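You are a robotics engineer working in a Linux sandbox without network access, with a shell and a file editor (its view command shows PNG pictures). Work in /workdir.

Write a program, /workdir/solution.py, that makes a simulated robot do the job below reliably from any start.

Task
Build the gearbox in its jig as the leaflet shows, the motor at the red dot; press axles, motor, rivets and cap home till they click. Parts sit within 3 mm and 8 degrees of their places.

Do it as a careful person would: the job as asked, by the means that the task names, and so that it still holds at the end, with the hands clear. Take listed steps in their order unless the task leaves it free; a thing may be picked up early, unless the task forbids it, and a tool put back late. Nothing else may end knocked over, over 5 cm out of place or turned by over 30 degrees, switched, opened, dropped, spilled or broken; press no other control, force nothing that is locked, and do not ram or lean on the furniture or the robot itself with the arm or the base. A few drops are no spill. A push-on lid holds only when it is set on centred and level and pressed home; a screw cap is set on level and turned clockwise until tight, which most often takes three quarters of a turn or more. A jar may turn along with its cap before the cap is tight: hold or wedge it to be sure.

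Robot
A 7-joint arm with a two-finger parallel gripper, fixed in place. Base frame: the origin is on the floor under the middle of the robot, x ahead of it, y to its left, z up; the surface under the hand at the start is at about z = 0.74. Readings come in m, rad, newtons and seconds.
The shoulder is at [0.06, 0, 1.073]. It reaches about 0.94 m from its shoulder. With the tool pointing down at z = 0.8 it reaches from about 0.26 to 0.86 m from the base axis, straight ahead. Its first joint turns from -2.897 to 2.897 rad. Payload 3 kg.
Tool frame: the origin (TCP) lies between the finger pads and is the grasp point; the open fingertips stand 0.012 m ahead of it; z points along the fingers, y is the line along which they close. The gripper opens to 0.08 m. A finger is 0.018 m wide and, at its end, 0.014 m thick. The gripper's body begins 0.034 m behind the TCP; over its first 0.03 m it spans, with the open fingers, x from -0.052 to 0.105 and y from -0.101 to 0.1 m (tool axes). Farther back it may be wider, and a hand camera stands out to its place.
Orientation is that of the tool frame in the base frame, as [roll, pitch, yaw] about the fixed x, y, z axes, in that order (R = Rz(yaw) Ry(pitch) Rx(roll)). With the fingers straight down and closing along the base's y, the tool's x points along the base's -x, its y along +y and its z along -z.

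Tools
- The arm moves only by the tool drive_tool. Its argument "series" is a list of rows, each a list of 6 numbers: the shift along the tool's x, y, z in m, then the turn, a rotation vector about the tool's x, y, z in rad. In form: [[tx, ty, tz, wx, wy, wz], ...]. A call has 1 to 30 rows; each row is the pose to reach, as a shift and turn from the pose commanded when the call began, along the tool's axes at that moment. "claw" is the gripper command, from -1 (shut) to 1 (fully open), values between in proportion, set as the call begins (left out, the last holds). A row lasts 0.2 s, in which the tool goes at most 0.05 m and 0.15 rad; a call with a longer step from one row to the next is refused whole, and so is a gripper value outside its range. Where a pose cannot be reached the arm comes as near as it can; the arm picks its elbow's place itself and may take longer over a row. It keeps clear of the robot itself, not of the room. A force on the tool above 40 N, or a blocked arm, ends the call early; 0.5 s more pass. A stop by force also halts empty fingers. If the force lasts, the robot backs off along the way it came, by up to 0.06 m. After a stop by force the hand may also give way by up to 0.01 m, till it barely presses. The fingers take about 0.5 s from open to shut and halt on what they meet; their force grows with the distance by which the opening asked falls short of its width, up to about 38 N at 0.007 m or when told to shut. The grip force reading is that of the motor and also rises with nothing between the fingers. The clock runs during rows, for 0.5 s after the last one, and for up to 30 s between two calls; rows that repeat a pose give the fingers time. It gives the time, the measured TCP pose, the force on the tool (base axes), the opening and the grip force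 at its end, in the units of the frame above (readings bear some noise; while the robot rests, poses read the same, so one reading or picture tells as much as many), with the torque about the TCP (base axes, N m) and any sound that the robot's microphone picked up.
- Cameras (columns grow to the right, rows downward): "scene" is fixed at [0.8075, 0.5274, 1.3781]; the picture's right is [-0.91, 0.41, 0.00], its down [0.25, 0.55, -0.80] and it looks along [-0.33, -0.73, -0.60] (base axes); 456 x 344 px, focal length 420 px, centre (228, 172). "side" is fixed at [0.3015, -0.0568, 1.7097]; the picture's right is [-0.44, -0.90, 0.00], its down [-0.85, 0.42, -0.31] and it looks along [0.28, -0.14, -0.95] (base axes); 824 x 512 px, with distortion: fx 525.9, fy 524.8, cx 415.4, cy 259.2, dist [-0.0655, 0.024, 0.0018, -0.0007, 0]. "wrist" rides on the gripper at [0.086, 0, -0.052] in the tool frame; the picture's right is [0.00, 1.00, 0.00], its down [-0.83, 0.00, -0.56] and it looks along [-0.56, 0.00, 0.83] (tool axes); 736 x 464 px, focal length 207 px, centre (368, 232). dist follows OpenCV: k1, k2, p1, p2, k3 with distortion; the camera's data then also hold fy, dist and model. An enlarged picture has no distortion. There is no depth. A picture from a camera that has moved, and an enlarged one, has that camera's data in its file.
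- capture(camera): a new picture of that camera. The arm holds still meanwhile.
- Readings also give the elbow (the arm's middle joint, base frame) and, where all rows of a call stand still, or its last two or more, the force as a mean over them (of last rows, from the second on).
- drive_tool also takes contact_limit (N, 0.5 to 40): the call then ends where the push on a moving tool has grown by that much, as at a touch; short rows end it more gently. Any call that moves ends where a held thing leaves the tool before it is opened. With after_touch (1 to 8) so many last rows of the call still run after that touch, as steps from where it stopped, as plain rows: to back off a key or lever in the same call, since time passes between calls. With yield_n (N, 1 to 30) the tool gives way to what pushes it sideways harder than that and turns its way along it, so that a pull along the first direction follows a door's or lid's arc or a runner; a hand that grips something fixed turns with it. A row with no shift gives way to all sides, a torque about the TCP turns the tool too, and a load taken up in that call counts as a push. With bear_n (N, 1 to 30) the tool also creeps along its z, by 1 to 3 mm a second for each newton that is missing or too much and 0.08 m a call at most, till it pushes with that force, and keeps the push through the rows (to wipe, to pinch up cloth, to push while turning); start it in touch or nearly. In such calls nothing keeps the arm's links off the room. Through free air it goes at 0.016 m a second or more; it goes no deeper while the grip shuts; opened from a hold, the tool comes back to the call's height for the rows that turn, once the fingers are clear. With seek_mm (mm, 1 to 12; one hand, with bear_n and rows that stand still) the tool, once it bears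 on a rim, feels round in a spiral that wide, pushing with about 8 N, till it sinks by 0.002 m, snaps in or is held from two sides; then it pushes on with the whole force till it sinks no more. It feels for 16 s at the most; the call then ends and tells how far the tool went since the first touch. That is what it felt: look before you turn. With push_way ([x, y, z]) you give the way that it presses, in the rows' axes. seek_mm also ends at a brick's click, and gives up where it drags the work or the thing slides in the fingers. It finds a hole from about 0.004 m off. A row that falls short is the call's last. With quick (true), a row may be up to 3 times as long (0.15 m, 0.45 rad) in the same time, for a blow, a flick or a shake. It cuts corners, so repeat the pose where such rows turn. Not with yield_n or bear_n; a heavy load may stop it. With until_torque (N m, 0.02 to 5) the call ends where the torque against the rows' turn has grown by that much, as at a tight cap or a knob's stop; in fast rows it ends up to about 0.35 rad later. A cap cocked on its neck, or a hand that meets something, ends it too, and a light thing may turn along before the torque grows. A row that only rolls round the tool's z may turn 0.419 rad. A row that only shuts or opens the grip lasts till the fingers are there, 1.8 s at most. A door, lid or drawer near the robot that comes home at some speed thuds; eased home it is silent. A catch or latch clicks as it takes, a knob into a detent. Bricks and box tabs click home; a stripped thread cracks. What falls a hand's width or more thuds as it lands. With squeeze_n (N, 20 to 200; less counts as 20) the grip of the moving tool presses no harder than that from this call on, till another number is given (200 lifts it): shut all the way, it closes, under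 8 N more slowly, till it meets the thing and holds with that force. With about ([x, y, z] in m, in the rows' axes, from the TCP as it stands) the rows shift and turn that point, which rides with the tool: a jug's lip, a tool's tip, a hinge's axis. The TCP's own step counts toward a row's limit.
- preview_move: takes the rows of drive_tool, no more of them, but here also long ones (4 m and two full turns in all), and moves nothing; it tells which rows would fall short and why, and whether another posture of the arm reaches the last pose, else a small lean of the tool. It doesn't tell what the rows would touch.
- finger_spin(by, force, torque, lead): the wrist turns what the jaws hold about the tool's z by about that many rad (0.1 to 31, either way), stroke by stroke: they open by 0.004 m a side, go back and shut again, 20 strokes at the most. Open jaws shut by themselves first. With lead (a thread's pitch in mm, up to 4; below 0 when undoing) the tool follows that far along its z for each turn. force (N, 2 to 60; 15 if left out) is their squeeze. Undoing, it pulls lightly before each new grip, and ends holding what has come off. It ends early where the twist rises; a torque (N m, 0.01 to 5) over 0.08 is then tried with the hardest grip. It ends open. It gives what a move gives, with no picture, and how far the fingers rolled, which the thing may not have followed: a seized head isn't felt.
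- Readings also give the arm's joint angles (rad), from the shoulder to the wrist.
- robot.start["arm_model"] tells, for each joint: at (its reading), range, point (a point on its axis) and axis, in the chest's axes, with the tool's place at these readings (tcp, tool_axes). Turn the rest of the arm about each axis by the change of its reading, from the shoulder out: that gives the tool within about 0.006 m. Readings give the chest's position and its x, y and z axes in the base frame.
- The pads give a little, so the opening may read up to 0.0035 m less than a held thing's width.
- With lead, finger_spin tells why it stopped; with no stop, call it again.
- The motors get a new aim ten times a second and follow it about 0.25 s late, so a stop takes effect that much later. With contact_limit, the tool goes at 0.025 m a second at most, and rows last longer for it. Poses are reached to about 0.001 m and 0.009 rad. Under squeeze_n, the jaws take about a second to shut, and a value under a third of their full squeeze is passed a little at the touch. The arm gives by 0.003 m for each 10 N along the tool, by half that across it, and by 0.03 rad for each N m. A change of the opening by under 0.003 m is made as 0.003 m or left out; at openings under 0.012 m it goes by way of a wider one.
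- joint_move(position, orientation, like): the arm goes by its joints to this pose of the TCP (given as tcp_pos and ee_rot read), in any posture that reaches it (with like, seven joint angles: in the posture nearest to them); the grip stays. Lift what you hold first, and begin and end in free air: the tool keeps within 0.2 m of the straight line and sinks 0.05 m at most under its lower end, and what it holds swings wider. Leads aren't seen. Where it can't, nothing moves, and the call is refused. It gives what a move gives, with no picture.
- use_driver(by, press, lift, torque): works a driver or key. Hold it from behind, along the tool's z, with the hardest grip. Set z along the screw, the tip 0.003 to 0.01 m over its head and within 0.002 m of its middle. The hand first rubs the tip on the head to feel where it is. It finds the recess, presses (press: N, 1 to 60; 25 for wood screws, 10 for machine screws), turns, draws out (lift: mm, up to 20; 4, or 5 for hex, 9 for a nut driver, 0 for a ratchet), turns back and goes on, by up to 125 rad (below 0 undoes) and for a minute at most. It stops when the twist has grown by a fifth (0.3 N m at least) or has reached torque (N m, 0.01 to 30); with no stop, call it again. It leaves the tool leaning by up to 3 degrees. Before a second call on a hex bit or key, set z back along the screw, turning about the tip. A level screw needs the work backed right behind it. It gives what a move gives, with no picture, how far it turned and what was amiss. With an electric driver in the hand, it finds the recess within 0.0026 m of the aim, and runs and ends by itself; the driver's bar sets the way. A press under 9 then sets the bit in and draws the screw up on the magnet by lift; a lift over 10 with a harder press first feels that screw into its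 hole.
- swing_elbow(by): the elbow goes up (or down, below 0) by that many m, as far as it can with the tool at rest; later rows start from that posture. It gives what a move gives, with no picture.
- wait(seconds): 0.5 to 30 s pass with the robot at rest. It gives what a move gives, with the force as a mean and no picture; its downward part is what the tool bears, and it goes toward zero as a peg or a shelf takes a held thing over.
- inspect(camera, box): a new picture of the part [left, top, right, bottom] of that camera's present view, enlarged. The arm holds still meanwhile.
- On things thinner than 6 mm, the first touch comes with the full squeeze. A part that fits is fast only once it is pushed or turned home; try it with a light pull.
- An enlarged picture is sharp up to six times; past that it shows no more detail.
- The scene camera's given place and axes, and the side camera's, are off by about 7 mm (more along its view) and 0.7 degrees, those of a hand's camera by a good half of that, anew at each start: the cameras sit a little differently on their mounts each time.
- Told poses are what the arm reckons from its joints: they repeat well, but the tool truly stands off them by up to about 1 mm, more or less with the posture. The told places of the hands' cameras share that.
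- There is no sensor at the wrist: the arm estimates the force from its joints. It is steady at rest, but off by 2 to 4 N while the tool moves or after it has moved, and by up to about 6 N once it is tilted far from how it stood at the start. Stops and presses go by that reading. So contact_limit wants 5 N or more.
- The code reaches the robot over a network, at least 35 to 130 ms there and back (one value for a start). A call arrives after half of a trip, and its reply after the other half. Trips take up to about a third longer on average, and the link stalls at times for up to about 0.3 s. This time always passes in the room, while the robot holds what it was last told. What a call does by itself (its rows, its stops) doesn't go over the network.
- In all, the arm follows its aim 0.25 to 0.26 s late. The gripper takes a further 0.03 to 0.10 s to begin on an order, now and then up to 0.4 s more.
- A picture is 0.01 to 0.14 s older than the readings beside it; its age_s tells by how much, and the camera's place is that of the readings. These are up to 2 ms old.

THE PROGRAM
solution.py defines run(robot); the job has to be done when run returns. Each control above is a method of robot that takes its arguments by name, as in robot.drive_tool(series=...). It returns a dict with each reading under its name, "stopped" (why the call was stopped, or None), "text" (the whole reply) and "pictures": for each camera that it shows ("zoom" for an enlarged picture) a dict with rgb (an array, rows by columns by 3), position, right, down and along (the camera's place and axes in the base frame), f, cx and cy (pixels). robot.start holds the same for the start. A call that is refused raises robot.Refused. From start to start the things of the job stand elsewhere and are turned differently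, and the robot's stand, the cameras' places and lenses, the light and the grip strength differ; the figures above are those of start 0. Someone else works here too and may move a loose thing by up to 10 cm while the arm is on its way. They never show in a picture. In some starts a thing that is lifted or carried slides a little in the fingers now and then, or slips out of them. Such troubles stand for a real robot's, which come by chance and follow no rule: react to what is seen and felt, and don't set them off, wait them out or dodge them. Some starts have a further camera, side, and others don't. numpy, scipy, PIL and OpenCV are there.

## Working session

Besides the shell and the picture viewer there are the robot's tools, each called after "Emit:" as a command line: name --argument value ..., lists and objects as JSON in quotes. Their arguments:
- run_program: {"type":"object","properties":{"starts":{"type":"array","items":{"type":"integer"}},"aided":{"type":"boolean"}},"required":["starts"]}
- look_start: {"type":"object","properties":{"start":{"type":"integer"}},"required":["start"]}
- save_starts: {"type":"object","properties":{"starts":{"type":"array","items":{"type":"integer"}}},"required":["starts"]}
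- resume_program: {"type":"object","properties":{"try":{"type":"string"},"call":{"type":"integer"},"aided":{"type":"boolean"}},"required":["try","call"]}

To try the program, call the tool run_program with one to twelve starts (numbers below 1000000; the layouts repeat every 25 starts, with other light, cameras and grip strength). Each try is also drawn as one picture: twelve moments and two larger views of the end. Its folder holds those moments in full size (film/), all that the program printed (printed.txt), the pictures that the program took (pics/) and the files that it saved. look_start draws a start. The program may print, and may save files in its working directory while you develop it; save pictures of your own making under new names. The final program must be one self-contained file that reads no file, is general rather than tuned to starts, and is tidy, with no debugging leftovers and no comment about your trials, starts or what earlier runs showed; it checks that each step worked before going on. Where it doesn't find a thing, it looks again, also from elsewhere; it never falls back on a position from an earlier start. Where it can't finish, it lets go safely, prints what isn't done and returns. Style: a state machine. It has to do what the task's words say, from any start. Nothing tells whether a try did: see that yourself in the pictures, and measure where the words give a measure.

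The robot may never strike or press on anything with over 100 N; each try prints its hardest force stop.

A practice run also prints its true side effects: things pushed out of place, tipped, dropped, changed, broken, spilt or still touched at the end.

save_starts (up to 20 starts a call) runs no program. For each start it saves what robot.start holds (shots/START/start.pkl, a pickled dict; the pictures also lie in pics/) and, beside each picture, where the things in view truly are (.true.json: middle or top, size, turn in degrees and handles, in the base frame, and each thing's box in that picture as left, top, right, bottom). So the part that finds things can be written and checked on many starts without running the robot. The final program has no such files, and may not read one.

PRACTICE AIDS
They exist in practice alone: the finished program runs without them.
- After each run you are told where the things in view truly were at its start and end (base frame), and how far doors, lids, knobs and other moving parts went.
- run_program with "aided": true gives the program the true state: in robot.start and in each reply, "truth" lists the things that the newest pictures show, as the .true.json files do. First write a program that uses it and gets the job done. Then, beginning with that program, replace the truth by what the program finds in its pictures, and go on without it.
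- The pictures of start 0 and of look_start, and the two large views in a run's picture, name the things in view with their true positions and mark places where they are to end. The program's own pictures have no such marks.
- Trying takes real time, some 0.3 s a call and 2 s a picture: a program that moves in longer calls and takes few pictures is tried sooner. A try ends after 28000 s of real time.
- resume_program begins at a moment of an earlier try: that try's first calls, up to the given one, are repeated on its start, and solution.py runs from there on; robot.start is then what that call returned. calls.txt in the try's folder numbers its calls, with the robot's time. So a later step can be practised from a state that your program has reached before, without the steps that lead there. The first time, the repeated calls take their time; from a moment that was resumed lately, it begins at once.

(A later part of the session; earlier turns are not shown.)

Emit:
resume_program --try "023_start18" --call 432

```text
start 18: the program ran to its end; ended at 856 s after 113 calls; force stops 0; side effects: none; picture: runs/029_start18/film.png
truly, at the start (base frame, m): grey gear case middle [0.44, 0.435, 0.757], turned 127.0 degrees; white gear middle [0.62, 0.617, 0.758], turned -45.0 degrees; white gear middle [0.656, 0.582, 0.758], turned -45.0 degrees; white gear middle [0.691, 0.546, 0.758], turned -45.0 degrees; orange output gear middle [0.716, 0.469, 0.762], turned 103.0 degrees; long red sleeve middle [0.535, 0.451, 0.748], turned -59.0 degrees; middle yellow sleeve middle [0.528, 0.229, 0.746], turned 134.0 degrees; short blue sleeve middle [0.586, 0.397, 0.744], turned -10.0 degrees; blue top plate middle [0.637, 0.269, 0.75], turned -44.0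 degrees; black feed roller middle [0.49, 0.655, 0.746], turned 42.0 degrees; small motor middle [0.436, 0.585, 0.756], turned -113.0 degrees; black push rivet middle [0.514, 0.476, 0.745], turned 90.0 degrees; black push rivet middle [0.664, 0.425, 0.751], turned 126.0 degrees; black push rivet middle [0.683, 0.359, 0.751], turned -33.0 degrees; black push rivet middle [0.536, 0.596, 0.745], turned 34.0 degrees; green shaft cap middle [0.854, 0.36, 0.744], turned 91.0 degrees
truly, at the end (base frame, m): grey gear case middle [0.405, 0.613, 0.765], turned -45.0 degrees; white gear middle [0.384, 0.634, 0.762], turned -24.0 degrees; white gear middle [0.401, 0.618, 0.766], turned 7.0 degrees; white gear middle [0.418, 0.601, 0.77], turned 0.0 degrees; orange output gear middle [0.435, 0.584, 0.786], turned 135.0 degrees; long red sleeve middle [0.384, 0.634, 0.773], turned 67.0 degrees; middle yellow sleeve middle [0.401, 0.618, 0.775], turned -142.0 degrees; short blue sleeve middle [0.418, 0.601, 0.777], turned -56.0 degrees; blue top plate middle [0.406, 0.614, 0.783], turned -45.0 degrees; black feed roller middle [0.49, 0.655, 0.746], turned 42.0 degrees; small motor middle [0.368, 0.651, 0.772], turned -41.0 degrees; black push rivet middle [0.514, 0.476, 0.745], turned 90.0 degrees; black push rivet middle [0.667, 0.421, 0.751], turned -142.0 degrees; black push rivet middle [0.689, 0.356, 0.751], turned 56.0 degrees; black push rivet middle [0.535, 0.594, 0.745], turned -55.0 degrees; green shaft cap middle [0.854, 0.36, 0.744], turned 91.0 degrees
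200 14 mid [2.3 0.3 9.3] gap 15.2 force 20 met 0.83 d [ 0.1 -0.8 -1.8] turn 4.0
200 14 mid [1.4 0.2 9.4] gap 15.2 force 20 met 0.84 d [ 0.1 -0.2 -0.3] turn 1.2
200 14 mid [-0.  -0.3  9.4] gap 15.2 force 20 met 0.89 d [ 0.1  0.1 -0.8] turn 4.9
200 14 mid [ 3.6 -0.4  9.3] gap 15.2 force 19 met 0.89 d [ 0.   0.2 -0.8] turn 3.3
200 14 mid [ 4.6 -0.3  8.5] gap 15.2 force 19 met 0.87 d [-0.   0.1 -0.6] turn 3.3
200 14 mid [ 2.5 -0.2  9.7] gap 15.4 force 20 met 0.86 d [ 0.1  0.2 -0.1] turn 1.3
200 14 mid [-0.2  0.2 10. ] gap 15.0 force 19 met 0.78 d [ 0.1 -0.1 -0. ] turn 1.6
200 14 mid [-1.8 -0.1  9.9] gap 15.0 force 20 met 0.78 d [ 0.1  0.3 -0. ] turn 2.6
200 14 mid [ 1.9 -0.  10.6] gap 15.0 force 19 met 0.87 d [ 0.1 -0.1 -0.1] turn 2.9
200 14 mid [ 0.3  0.1 10.7] gap 15.2 force 20 met 0.74 d [ 0.1  0.1 -0.4] turn 1.6
200 14 mid [-3.9 -0.2  9.7] gap 15.2 force 20 met 0.80 d [ 0.1  0.3 -0.4] turn 2.9
200 0 mid [-3.7 -0.   9.9] gap 15.0 force 34 met 0.80 d [ 0.1  0.1 -0.5] turn 3.3
200 0 mid [ 5.1 -0.2  9. ] gap 15.0 force 33 met 0.81 d [0.2 0.2 0.1] turn 1.9
200 0 mid [ 0.3 -0.2  9.4] gap 15.0 force 33 met 0.81 d [ 0.1  0.1 -0.4] turn 3.4
200 0 mid [ 2.2 -0.3  9.1] gap 15.0 force 33 met 0.80 d [ 0.1  0.2 -0.3] turn 3.5
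200 0 mid [2.6 0.4 9.4] gap 14.9 force 32 met 0.80 d [ 0.1 -0.4 -0.2] turn 1.9
```

```bash
cd /workdir && ls src dev && wc -l src/*
```

```text
dev:
__pycache__
an.py
cl.py
dims.py
dl.py
e1.py
e2.py
ed.py
exp.py
fix0.pkl
fix100.pkl
fv.py
harness.py
mt.py
off.py
pv.py
rp.py
sol.py
t10.py
t11.py
t12.py
t13.py
t14.py
t15.py
t16.py
t2.py
t20.py
t21.py
t22.py
t23.py
t24.py
t25.py
t26.py
t27.py
t28.py
t29.py
t3.py
t30.py
t31.py
t32.py
t33.py
t34.py
t35.py
t36.py
t4.py
t40.py
t41.py
t42.py
t43.py
t44.py
t45.py
t46.py
t47.py
t48.py
t49.py
t5.py
t50.py
t51.py
t52.py
t53.py
t54.py
t55.py
t56.py
t57.py
t58.py
t59.py
t6.py
t60.py
t7.py
t8.py
t9.py
t_ik.py
t_motor.py
tr.sh
truth.py
v1.py
x1.py
x2.py
x3.py
x4.py
x5.py
x5a.py
x6.py
x7.py
x8.py

src:
a_head.py
b_shape.py
c_models.py
d_view.py
e_arm.py
f_plan.py
g_eyes.py
h_find.py
i_bench.py
j_job.py
   106 src/a_head.py
   147 src/b_shape.py
   175 src/c_models.py
   206 src/d_view.py
   209 src/e_arm.py
   279 src/f_plan.py
   104 src/g_eyes.py
   310 src/h_find.py
   244 src/i_bench.py
   575 src/j_job.py
  2355 total
```

```bash
cd /workdir && cat src/j_job.py
```

```text
# ---------------------------------------------------------------- the job

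class State(Enum):
    SURVEY = auto()
    SEARCH = auto()
    CHOOSE = auto()
    VERIFY = auto()
    LOCATE = auto()
    PLAN = auto()
    PICK = auto()
    RAKE = auto()
    CARRY = auto()
    ALIGN = auto()
    INSERT = auto()
    PRESS = auto()
    WITHDRAW = auto()
    RELEASE = auto()
    CHECK = auto()
    FINISH = auto()
    DONE = auto()


STATIONS = ((-280, -400), (-280, -250), (-280, -100), (-100, -100), (80, -100), (80, -250), (-100, -250),
            (80, -400), (-100, -400))
# Where a part that has met a rim is tried next, in mm toward the camera and across.
RETRIES = ((0, 0), (0, 0), (0.8, 0), (-0.8, 0), (0, 0.8), (0, -0.8), (1.6, 0), (-1.6, 0),
           (1, 1.2), (-1, -1.2), (1, -1.2), (-1, 1.2))
SURE = 0.5              # a part that scores less from afar may be something else
MOST_LOOKS = 24         # for one step of the leaflet
MOST_SEARCHES = 6


class Job:
    """The state machine. Each state is the method of its name and returns the state that follows."""

    def __init__(self, robot):
        self.robot = robot
        self.arm = Arm(robot)
        self.eyes = Eyes(robot, self.arm)
        self.bench = None
        self.first_views = []   # of the whole field
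        self.views = []         # the latest such
        self.doubted = []       # kinds and places at which a part was not found or could not be taken
        self.mislaid = set()    # the kinds of which a part has been dropped or has gone from its place
        self.step = None
        self.part = None        # the part that is being worked on
        self.aside = False      # whether that part is only in the way
        self.guided = False     # whether it stands in its guide, short of its seat
        self.move = None
        self.held = None        # the part's pose in the tool while it is held
        self.grip = 0.0         # the opening on it
        self.shift = np.zeros(3)    # of this try from where the goal was measured
        self.error = np.eye(4)  # what makes told poses true at the goal
        self.begin_step(STEPS[0])

    def run(self):
        state = State.SURVEY
        while state is not State.DONE:
            state = self.enter(state)

    def enter(self, state):
        return getattr(self, state.name.lower())()

    def begin_step(self, step):
        self.step = step
        self.tries = Counter()
        self.looked_from = []
        self.arm.clicked = False

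    # ------------------------------------------------------------ moving and looking

    def travel(self, T, gap=None, again=True):
        """Goes up, over and down to a pose by the shortest way that has room. Tells whether it arrived."""
        arm, bench = self.arm, self.bench
        if arm.contorted:
            self.straighten()
        relief = bench.overview(self.part if self.held is not None else None)
        load = [BODY, finger_points(0, max(arm.gap, gap or 0) / MM)]
        if self.held is not None:
            load.append(apply(self.held, self.part.kind.shape.corners))
        load = np.vstack(load)

        def routes():
            if min(arm.aim[2, 3], T[2, 3]) > bench.floor + 0.065:
                yield [T]
            for hubs, height in itertools.product(((), (0,), (1,), (0, 1)), (0.09, 0.13, 0.2, 0.28)):
                ends = [moved(P, EZ * max(0.0, bench.floor + height - P[2, 3])) for P in (arm.aim, T)]
                middle = [pose(bench.free_spot() + EZ * height, ends[i][:3, :3]) for i in hubs]
                yield [ends[0], *middle, ends[1], T]

        best = (np.inf,)
        for route in routes():
            poses = np.array(arm.path(route, 0.015))
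            tight, wide = relief.room(carried(poses, load))
            risk = 8 * (wide < 8 * MM).sum() + 200 * (tight < 0).sum() + 200 * (arm.joints.solve(poses)[1] < 0.03).sum()
            best = min(best, (risk + len(poses), route), key=first)
            if risk == 0:
                break
        stopped = arm.move(*best[1], rest=2, gap=gap)
        if self.held is not None and self.lost():
            return False
        if stopped and again:
            self.straighten()
            return self.travel(T, gap, False)
        if stopped:
            bench.failed.append(T)
        return not stopped

    def straighten(self):
        """Takes the arm back to its usual posture, high above the middle of the field."""
        arm, bench = self.arm, self.bench
        bearing = arm.joints.bearing(at(bench.board.pose, -100, -200))
        hub = (arm.joints.shoulder + 0.55 * direction(bearing)) * (1, 1, 0) + (bench.floor + 0.22) * EZ
        risen = nudged(arm.aim, np.r_[0, 0, max(bench.floor + 0.17 - arm.aim[2, 3], 0.03), arm.wrist_bend])
        arm.move(risen, speed=0.02)
        arm.move(pose(hub, arm.aim[:3, :3]))
        arm.unwind(pose(hub, tool_axes(bearing)))

    def rise(self, height):
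        return self.arm.move(moved(self.arm.aim, EZ * height), speed=0.012, rest=1)

    def photo(self, points, margin):
        return self.bench.clutter.mark(self.eyes.look(points, margin))

    def scan(self, board, round_):
        """Pictures of the whole field; each round takes them from other places."""
        dx, dy, yaw = ((0, 0, 0), (-60, 50, 25), (-30, -30, -25))[round_ % 3]
        R = tool_axes(heading(board) + (90 + yaw) * DEG)
        views = []
        for i, (x, y) in enumerate(STATIONS):
            place = at(board, x + dx, y + dy, 200) - R[:, 0] * 0.087
            excess = distance(place[:2], self.arm.joints.shoulder[:2]) - 0.76
            T = pose(place - max(excess, 0.0) * direction(self.arm.joints.bearing(place)), R)
            if self.bench:
                self.travel(T if yaw else self.first_views[i].tool)
            else:
                self.arm.move(T, rest=2)
            views.append(self.eyes.look_down())
        return views

    def take_stock(self, views, levels):
        """Finds the loose parts and the clutter in pictures of the whole field. What is new in them counts most."""
        bench, board = self.bench, self.bench.board.pose
        self.views = views
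        bench.loose = [part for part in bench.loose if part.score > SURE]
        missing = bench.missing()
        for kind in filter(missing.get, (CASE, PLATE)):
            met, T = spot_slab(kind, views, board, bench.things())
            if met > 0.35:
                bench.loose.append(Thing(kind, T))
        if len(bench.fixtures) < 3:
            bench.fixtures += [Thing(REST, flat_pose(*part.pose[:2, 3], bench.floor, heading(part.pose)))
                               for part in bench.loose if part.kind is PLATE]
        stale = [view is not old and distance(view.eye, old.eye) < 25 * MM and view.unchanged(old, bench.floor + 8 * MM)
                 for view, old in zip(views, self.first_views)]
        for least, kinds in ((80, (OUTPUT, GEAR, ROLLER)), (36, (CAP, *SLEEVES, MOTOR)), (26, (RIVET, AXLE))):
            bench.clutter = Clutter(views, board, bench.things(), least)
            for kind in filter(missing.get, kinds):
                for view, same in zip(views, stale):
                    bench.clutter.mark(view).weight *= 1 - 0.75 * same * (kind in self.mislaid)
                doubted = [place for other, place in self.doubted if other is kind]
                parts = find_parts(kind, missing[kind], views, board, bench.things(), levels, doubted)
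                parts = [part for part in parts if bench.carries(part, 10 * MM)]
                bench.loose += parts[:missing[kind]]
                bench.spares[kind] = parts[missing[kind]:][:3]
        bench.clutter = Clutter(views, board, bench.things(), 16)

    def measure(self):
        """Looks at the part from two sides and corrects its pose. Tells whether it is there."""
        bench, part = self.bench, self.part
        views = []
        for T in sorted(bench.look_poses(part, self.eyes, self.looked_from), key=lambda T: distance(T, self.arm.aim)):
            self.travel(T)
            views.append(self.photo(part.middle, 1.3 * part.kind.radius + 0.01))
        if not views:
            return False
        if bench.built and bench.on_jig(part):
            error, _ = bench.register(views, bench.jig)
            for view in views:
                view.pose = error @ view.pose
        if part.kind.length:
            solids = [thing.solid for thing in bench.things(part)]
            T, _ = fit_pose(views, part.kind, part.pose, (5, 5, 3, 1, 1, 4), (4, 2.5, 1.5), solids)
            T, score = fit_pose(views, part.kind, T, (2, 2, 2, 3, 3, 2), (1.5, 1, 0.6, 0.4, 0.25), solids)
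        else:
            score, T = identify(part.kind, part.middle, views, bench.things(part), bench.floor, part.pose)
        found = Thing(part.kind, T, score)
        if score < self.least_score(found) or not bench.carries(found, 4 * MM, part):
            self.looked_from += [view.eye for view in views]
            return False
        part.pose, part.score = moved(T, EZ * max(bench.floor - np.vstack(found.blocks)[:, 2].min(), 0.0)), 1.0
        return True

    def least_score(self, found):
        """How well the part must match to be believed: less where it is known to be, more where edges mimic it."""
        if found.kind is AXLE and self.bench.clutter.near(found.middle):
            return 0.65
        if self.part.score == 1 and distance(found.middle, self.part.middle) < 4 * MM:
            return 0.33
        return (0.42 if found.kind.glint else 0.5) - 0.03 * max(self.tries["search"] - 3, 0)

    def give_up_place(self):
        """Forgets where the part was thought to be. Tells whether the latest search has another place for it."""
        bench, part = self.bench, self.part
        self.doubted.append((part.kind, part.middle))
        bench.loose.remove(part)
        if not bench.spares.get(part.kind):
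            return False
        bench.loose.append(bench.spares[part.kind].pop(0))
        bench.clutter = Clutter(self.views, bench.board.pose, bench.things(), 16)
        return True

    def close_up(self, fixture, points):
        """A close picture of some points on the jig or the board; also measures the error of told poses there."""
        views = [self.photo(np.vstack(fixture.blocks), 3 * MM), self.photo(points, 8 * MM)]
        self.error, _ = self.bench.register(views, fixture)
        return views[1]

    def find_in_hand(self, view):
        """Measures how the part sits between the fingers; it may have slid down in them, or swung about them."""
        kind, T, axes = self.part.kind, view.tool @ self.held, frame_along(-EZ, view.tool[:3, 0])
        found = fit_pose([view], kind, T, (0.4, 0.3, 1.5, 0.5, 1, 0.5), (1.2, 0.8, 0.5, 0.35, 0.25, 0.15), axes=axes)
        pads, loose = pose(at(view.tool, z=6)), (0.6, 0.3, 1.5, 0.7, 4, 0.7)
        swings = (0, 8, -8, 16, -16, 24, -24, 32, -32) if found[1] < 0.7 else (0,)
        starts = [moved(pads @ pose(R=rot(axes[:, 1] * swing * DEG)) @ inv(pads) @ T, -EZ * depth * MM)
                  for swing in swings for depth in (0, 2.5, 5, 8)]
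        plain = replace(kind, toothed=None, pitch=0)
        rough = sorted((fit_pose([view], plain, start, loose, (1.2, 0.8, 0.5), axes=axes) for start in starts), key=second)
        slid = max((fit_pose([view], kind, start, loose, (0.6, 0.35, 0.25, 0.15), axes=axes) for start, _ in rough[-3:]), key=second)
        T, met = slid if slid[1] > found[1] + 0.08 else found
        if met > 0.3:
            self.held = inv(view.tool) @ T

    def in_hand(self):
        """The present hold, as the only way to take the part."""
        self.part.pose = self.arm.aim @ self.held
        return [[Grasp(0.0, self.arm.aim, self.part.pose, self.move.width)]]

    def lower(self, tool, enough):
        """Lowers the tool to a pose, or to so far above it, easing the part past a rim. Tells whether it got there."""
        arm = self.arm
        for _ in range(4):
            arm.creep(tool, 7, 1.2 * MM)
            short = arm.pose[2, 3] - tool[2, 3]
            if short < enough:
                return True
            if self.lost() or arm.press(9, min(short, 2.5 * MM)) < min(short - 0.7 * MM, 1.5 * MM):
                break
        return False

    def set_down(self):
        """Lowers what is held onto a free spot till it touches, and lets go."""
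        arm = self.arm
        spot = pose(self.bench.free_spot(self.part), tool_axes(yaw_and_lean(arm.aim)[0]))
        self.travel(moved(spot, 0.07 * EZ))
        arm.creep(moved(arm.aim, EZ * (spot[2, 3] + 13 * MM - arm.aim[2, 3])), 7, 1.5 * MM)
        arm.grip(self.grip + OPENING * MM)
        self.held = None
        self.rise(50 * MM)

    def offset_from_seat(self):
        """The part's distance from its seat sideways and upward (mm), and its turn from it (degrees)."""
        kind, seat = self.part.kind, self.bench.seat(self.step)
        shift = (self.part.middle - at(seat, z=kind.height / 2)) / MM
        turn = min(angle_between(T[:3, 2], self.part.pose[:3, 2]) if kind.round else
                   np.linalg.norm(rotvec(inv(T) @ self.part.pose)) for T in alike_poses(kind, seat, 1))
        return math.hypot(*shift[:2]), shift[2], turn / DEG

    def judge(self):
        """Decides from the part's measured pose what it needs next."""
        self.guided = False
        if self.aside or self.part.kind is not self.step.kind:
            return State.PLAN
        across, above, turn = self.offset_from_seat()
        if across > 2.5 or turn > 10 or above > self.step.entry - 0.5:
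            return State.PLAN
        fast = self.arm.clicked or not self.step.clicks or self.tries["press"] >= 2
        if fast and above < (2.0 if self.arm.clicked else 1.3) and turn < 5:
            self.part.pose = self.bench.seat(self.step)
            self.bench.loose.remove(self.part)
            self.bench.built[self.step] = self.part
            return State.CHOOSE
        self.guided = self.tries["home"] < 2 * self.tries["seat"] + 2
        return State.PLAN

    def lost(self):
        return self.arm.gap < max(0.7 * MM, self.grip - 3 * MM)

    # ------------------------------------------------------------ the states

    def survey(self):
        """Finds the bench and how the camera sits on the hand, then every part."""
        arm, eyes = self.arm, self.eyes
        views = [View(picture) for picture in self.robot.start["pictures"].values()]
        for turn in (0, -50, 100, -150, 200):
            if turn:
                centre = pose(arm.joints.shoulder)
                arm.move(centre @ flat_pose(0, 0, 0, turn * DEG) @ inv(centre) @ arm.aim, rest=1)
                views = [View(self.robot.capture(camera=name)["pictures"][name]) for name in ("wrist", "scene")]
            score, rough = max((spot_board([view], flat_pose(0, 0, TABLE, 0), (-1000, 1000), (-1000, 1000), 10, 5)
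                                for view in views), key=first)
            if score > 1.1:
                break
        else:
            return State.FINISH
        views = self.scan(rough, self.tries["survey"])
        fingers = []
        for gap in (0.016, 0.07):
            arm.move(pose(at(rough, -150, -330, 90), arm.aim[:3, :3]), gap=gap, rest=3)
            fingers.append(eyes.look_at_fingers())
        eyes.fit_place(fingers)
        for view in views:
            eyes.correct(view)
        _, rough = spot_board(views, rough, (-260, 260), (-200, 200), 3, 2)
        board = Thing(BOARD, fit_pose(views, BOARD, rough, (5, 5, 3, 0.01, 0.01, 2), (4, 2.5, 1.5))[0])
        met = eyes.fit_turn(views, [board], (2, 1.2, 0.8, 0.5))
        eyes.balance(views, board)
        jig_met, T = spot_slab(JIG, views, board.pose, [board])
        if min(met, jig_met) < 0.45:
            self.tries["survey"] += 1
            return State.SURVEY if self.tries["survey"] < 3 else State.FINISH
        jig = Thing(JIG, T)
        eyes.fit_place(fingers)
        eyes.fit_turn(views, [board, jig], (1, 0.6, 0.4, 0.3))
        self.bench = Bench(arm.joints, board, jig)
        self.bench.loose = [Thing(AXLE, board.pose @ pose(np.r_[place, HOLDERS[AXLE][1]] * MM)) for place in AXLE_CUPS]
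        self.first_views = views
        self.take_stock(views, (5, 11, 17, 25))
        return State.CHOOSE

    def search(self):
        """Looks over the whole field again."""
        self.tries["search"] += 1
        if self.tries["search"] > MOST_SEARCHES:
            return State.FINISH
        self.take_stock(self.scan(self.bench.board.pose, self.tries["search"] - 1), (2, 7, 12, 18, 25, 33, 41, 50))
        return State.CHOOSE

    def choose(self):
        """Takes the next part of the leaflet in turn, after whatever else lies on the jig.

        Before the first step it makes sure of every part, so that none is an unknown obstacle.
        """
        bench = self.bench
        step = next((step for step in STEPS if step not in bench.built), None)
        if step is None:
            return State.FINISH
        if step is not self.step:
            self.begin_step(step)
        unsure = [part for part in bench.loose if part.score < SURE and not bench.built]
        in_the_way = [part for part in bench.loose if part.kind is not step.kind and bench.on_jig(part)
                      and not (bench.built and self.tries[part] >= 2)]
        parts = [part for part in bench.loose if part.kind is step.kind]
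        self.aside = bool(in_the_way)
        if unsure:
            self.part = min(unsure, key=lambda part: distance(part.middle, self.arm.aim[:3, 3]))
            return State.VERIFY
        if not bench.built and len(bench.loose) < len(STEPS) and self.tries["search"] < 2:
            return State.SEARCH
        if in_the_way:
            self.part = min(in_the_way, key=lambda part: self.tries[part] - part.middle[2])
        elif parts:
            self.part = min(parts, key=lambda part: self.tries[part] + distance(part.middle, bench.seat(step)[:3, 3]))
        return State.LOCATE if in_the_way or parts else State.SEARCH

    def verify(self):
        """Looks closely at what may or may not be a part."""
        if not self.measure():
            self.give_up_place()
        return State.CHOOSE

    def locate(self):
        """Measures the part's pose before it is taken."""
        self.tries["look"] += 1
        if self.tries["look"] > MOST_LOOKS:
            return State.FINISH
        if self.tries[self.part] < 4 and self.measure():
            return self.judge()
        if self.part.score > SURE:
            self.mislaid.add(self.part.kind)
        return State.CHOOSE if self.give_up_place() else State.SEARCH

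    def plan(self):
        """Chooses a grasp and where to bring the part with it."""
        bench, part = self.bench, self.part
        self.move = self.guided and bench.plan_push(part, self.step) or \
            bench.plan(part, None if self.aside else self.step, self.tries)
        if self.move:
            return State.PICK
        self.tries[part] += 1
        near = [other for other in bench.loose if other is not part and self.tries[other] < self.tries[part]
                and distance(other.middle, part.middle) < other.kind.radius + part.kind.radius + 0.03]
        if not near:
            return State.CHOOSE
        self.part, self.aside = min(near, key=lambda other: distance(other.middle, part.middle)), True
        return State.LOCATE

    def pick(self):
        """Checks the part's place from just above it, goes down gently and takes it."""
        arm, part, move = self.arm, self.part, self.move
        kind = part.kind
        clear = max(25 * MM, apply(move.part, kind.shape.corners)[:, 2].max() + 25 * MM - move.tool[2, 3])
        if not self.travel(moved(move.tool, EZ * clear), (move.width + OPENING) * MM):
            self.tries[part] += 1
            return State.LOCATE
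        view = self.photo(apply(move.part, kind.shape.corners), 5 * MM)
        T, met = fit_pose([view], kind, move.part, (1.2, 1.2, 0.4, 0.3, 0.3, 1), (2, 1.2, 0.8, 0.5, 0.35, 0.25),
                          [thing.solid for thing in self.bench.things(part)])
        if met < 0.3 or distance(T[:3, 3], move.part[:3, 3]) > 5.5 * MM:
            self.tries[part] += 1
            return State.LOCATE
        tool = T @ inv(move.part) @ move.tool
        arm.move(moved(tool, EZ * (clear - 10 * MM)), speed=0.01)
        if arm.creep(tool, step=2 * MM) and arm.pose[2, 3] - tool[2, 3] > 1.5 * MM:
            self.rise(clear)
            self.tries[part] += 1
            self.bench.failed.append(tool)
            return State.LOCATE
        if not move.goal:
            return State.RAKE
        if lies_thin(kind, T):
            arm.press(6, 2.5 * MM)
        arm.clicked = arm.popped = False
        arm.grip(0.0)
        self.bench.spares.clear()
        self.held = moved(inv(tool) @ T, (inv(arm.pose) @ tool)[:3, 3] * (1, 0, 1))
        self.grip = arm.gap
        if self.lost() or not move.rough and abs(arm.gap / MM - move.width + 0.7) > 2.5:
            self.tries[part] += 1
            self.held = None
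            arm.grip((move.width + OPENING) * MM)
            self.rise(clear)
            return State.LOCATE
        self.tries[move.goal.name] += 1
        self.tries["insert"] = 0
        self.error = np.eye(4)
        if move.goal.name == "home":
            move.spot = moved(arm.aim @ self.held, EZ * (move.spot[2, 3] - T[2, 3]))
            return State.INSERT
        self.rise(35 * MM)
        return State.CARRY

    def rake(self):
        """Draws a part that the hand has no room to take out of its corner."""
        start = self.arm.aim
        self.arm.creep(moved(start, self.move.spot[:3, 3] - self.move.part[:3, 3]), step=2.5 * MM)
        self.part.pose = moved(self.part.pose, (self.arm.aim - start)[:3, 3] * (1, 1, 0))
        self.rise(40 * MM)
        return State.LOCATE

    def above_goal(self, height):
        """The tool's pose with the part so far above where it begins to be guided."""
        goal, spot = self.move.goal, self.move.spot
        top = max(goal.seat[2, 3] + goal.entry - spot[2, 3], 0.0) if goal.entry else 0.0
        return inv(self.error) @ moved(spot, EZ * (top + height)) @ inv(self.held)

    def dropped(self):
        self.held = None
        self.mislaid.add(self.part.kind)
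        self.bench.loose.remove(self.part)
        self.rise(30 * MM)
        return State.SEARCH

    def carry(self):
        """Brings the part above its goal."""
        arrived = not self.lost() and self.travel(self.above_goal(10 * MM))
        if self.lost():
            return self.dropped()
        if not arrived:
            return State.WITHDRAW
        return State.ALIGN if self.move.goal.entry else State.INSERT

    def align(self):
        """Measures the part in the hand and the goal under it, and brings the one over the other."""
        arm, bench, part, goal = self.arm, self.bench, self.part, self.move.goal
        before = self.held
        part.pose = arm.pose @ before
        points = np.vstack([*part.blocks, moved(goal.seat, EZ * goal.entry)[:3, 3]])
        self.find_in_hand(self.close_up(bench.jig if goal.name == "seat" else bench.board, points))
        if np.linalg.norm(rotvec(self.held @ inv(before))) > 4 * DEG:
            self.tries["insert"] += 1
            move = self.tries["insert"] < len(RETRIES) and bench.plan_onward(part, self.in_hand(), goal)
            self.move = move or self.move
            return State.CARRY if move else State.WITHDRAW
        toward, across = RETRIES[self.tries["insert"]]
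        self.shift = frame_along(-EZ, arm.aim[:3, 0]) @ (toward, across, 0) * MM
        arm.move(moved(self.above_goal(3 * MM), self.shift), speed=0.004, rest=1)
        return State.INSERT

    def insert(self):
        """Lowers the part gently into its goal."""
        arm, move, goal = self.arm, self.move, self.move.goal
        tool = inv(self.error) @ move.spot @ inv(self.held)
        lift = move.spot[2, 3] - goal.seat[2, 3]
        clicks = goal.name in ("seat", "home") and self.step.clicks
        if not goal.entry:
            arm.creep(tool, 7, 1.2 * MM)
            return State.RELEASE
        tool = moved(tool, self.shift * (goal.name != "home"))
        arrived = self.lower(tool, max(goal.entry - lift - 3 * MM if clicks else 0.0, 1.2 * MM))
        if self.lost():
            return self.dropped()
        if goal.name == "home" or arrived:
            upright = tilt_of(tool @ UPSIDE_DOWN) < 15 * DEG and lift < 0.5 * MM
            return State.PRESS if clicks and (upright or goal.name == "home") else State.RELEASE
        self.tries["insert"] += 1
        arm.move(moved(arm.aim, EZ * max(self.above_goal(4 * MM)[2, 3] - arm.aim[2, 3], 3 * MM)), speed=0.004, rest=2)
        return State.ALIGN if self.tries["insert"] < len(RETRIES) else State.WITHDRAW

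    def press(self):
        """Presses the held part home till it clicks."""
        self.tries["press"] += 1
        tool = inv(self.error) @ self.move.spot @ inv(self.held)
        self.arm.press(32, self.arm.pose[2, 3] - tool[2, 3] + 3 * MM)
        return State.RELEASE

    def withdraw(self):
        """Takes a part that will not go in to a free spot, to begin with it anew."""
        self.tries["withdraw"] += 1
        self.rise(20 * MM)
        ways = self.in_hand()
        self.move = self.bench.plan_onward(self.part, ways, self.bench.aside_goal(self.part))
        self.error = np.eye(4)
        return State.CARRY if self.move and self.tries["withdraw"] < MOST_LOOKS else State.FINISH

    def release(self):
        """Opens a little and backs off upward."""
        arm, bench, part, goal = self.arm, self.bench, self.part, self.move.goal
        part.pose = self.error @ arm.pose @ self.held
        arm.grip(self.move.width * MM + (OPENING - 2) * MM)
        self.held = None
        self.rise(max(25 * MM, np.vstack(part.blocks)[:, 2].max() + 25 * MM - arm.aim[2, 3]))
        if goal.name not in ("seat", "home"):
            if goal.entry:
                part.pose = moved(part.pose, goal.seat[:3, 3] - self.move.spot[:3, 3])
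            return State.CHOOSE if self.aside else State.LOCATE
        return State.CHECK

    def check(self):
        """Looks whether the part sits where the leaflet shows it, and heeds a snap that was heard to come undone."""
        bench, part, step = self.bench, self.part, self.step
        kind, seat = part.kind, bench.seat(step)
        above = np.clip(self.offset_from_seat()[1], 0, step.entry) * MM
        view = self.close_up(bench.jig, np.vstack([apply(seat, kind.shape.corners), part.middle]))
        view.pose = self.error @ view.pose
        solids = [thing.solid for thing in bench.things(part)]
        spread = (0.6, 0.6, 1, 0.5, 0.5, 0.5) if kind.length else (0.2, 0.2, 1.5, 1, 1, 1)
        T, met = max((fit_pose([view], kind, moved(seat, EZ * lift), spread, (1, 0.6, 0.4, 0.25), solids)
                      for lift in np.arange(0, above + 1.5 * MM, 2.5 * MM)), key=second)
        if met > 0.4:
            part.pose = T
        following = self.judge() if met > 0.6 else State.LOCATE
        if self.arm.popped:
            self.arm.popped = False
            for other in [other for other in bench.built if other.kind is AXLE]:
                if kind is PLATE or abs(other.seat[0] - step.seat[0]) < (24 if kind is MOTOR else 1):
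                    bench.undo(other)
                    following = State.CHOOSE
        return following

    def finish(self):
        """Takes the hand clear and tells what is not done."""
        left = [step.kind.name for step in STEPS if not self.bench or step not in self.bench.built]
        if self.held is not None:
            self.set_down()
        if self.bench:
            self.travel(pose(self.bench.free_spot() + 0.22 * EZ, tool_axes(yaw_and_lean(self.arm.aim)[0])))
        print("Not built in: " + ", ".join(left) if left else "The gearbox is built.")
        return State.DONE


def run(robot):
    Job(robot).run()
```

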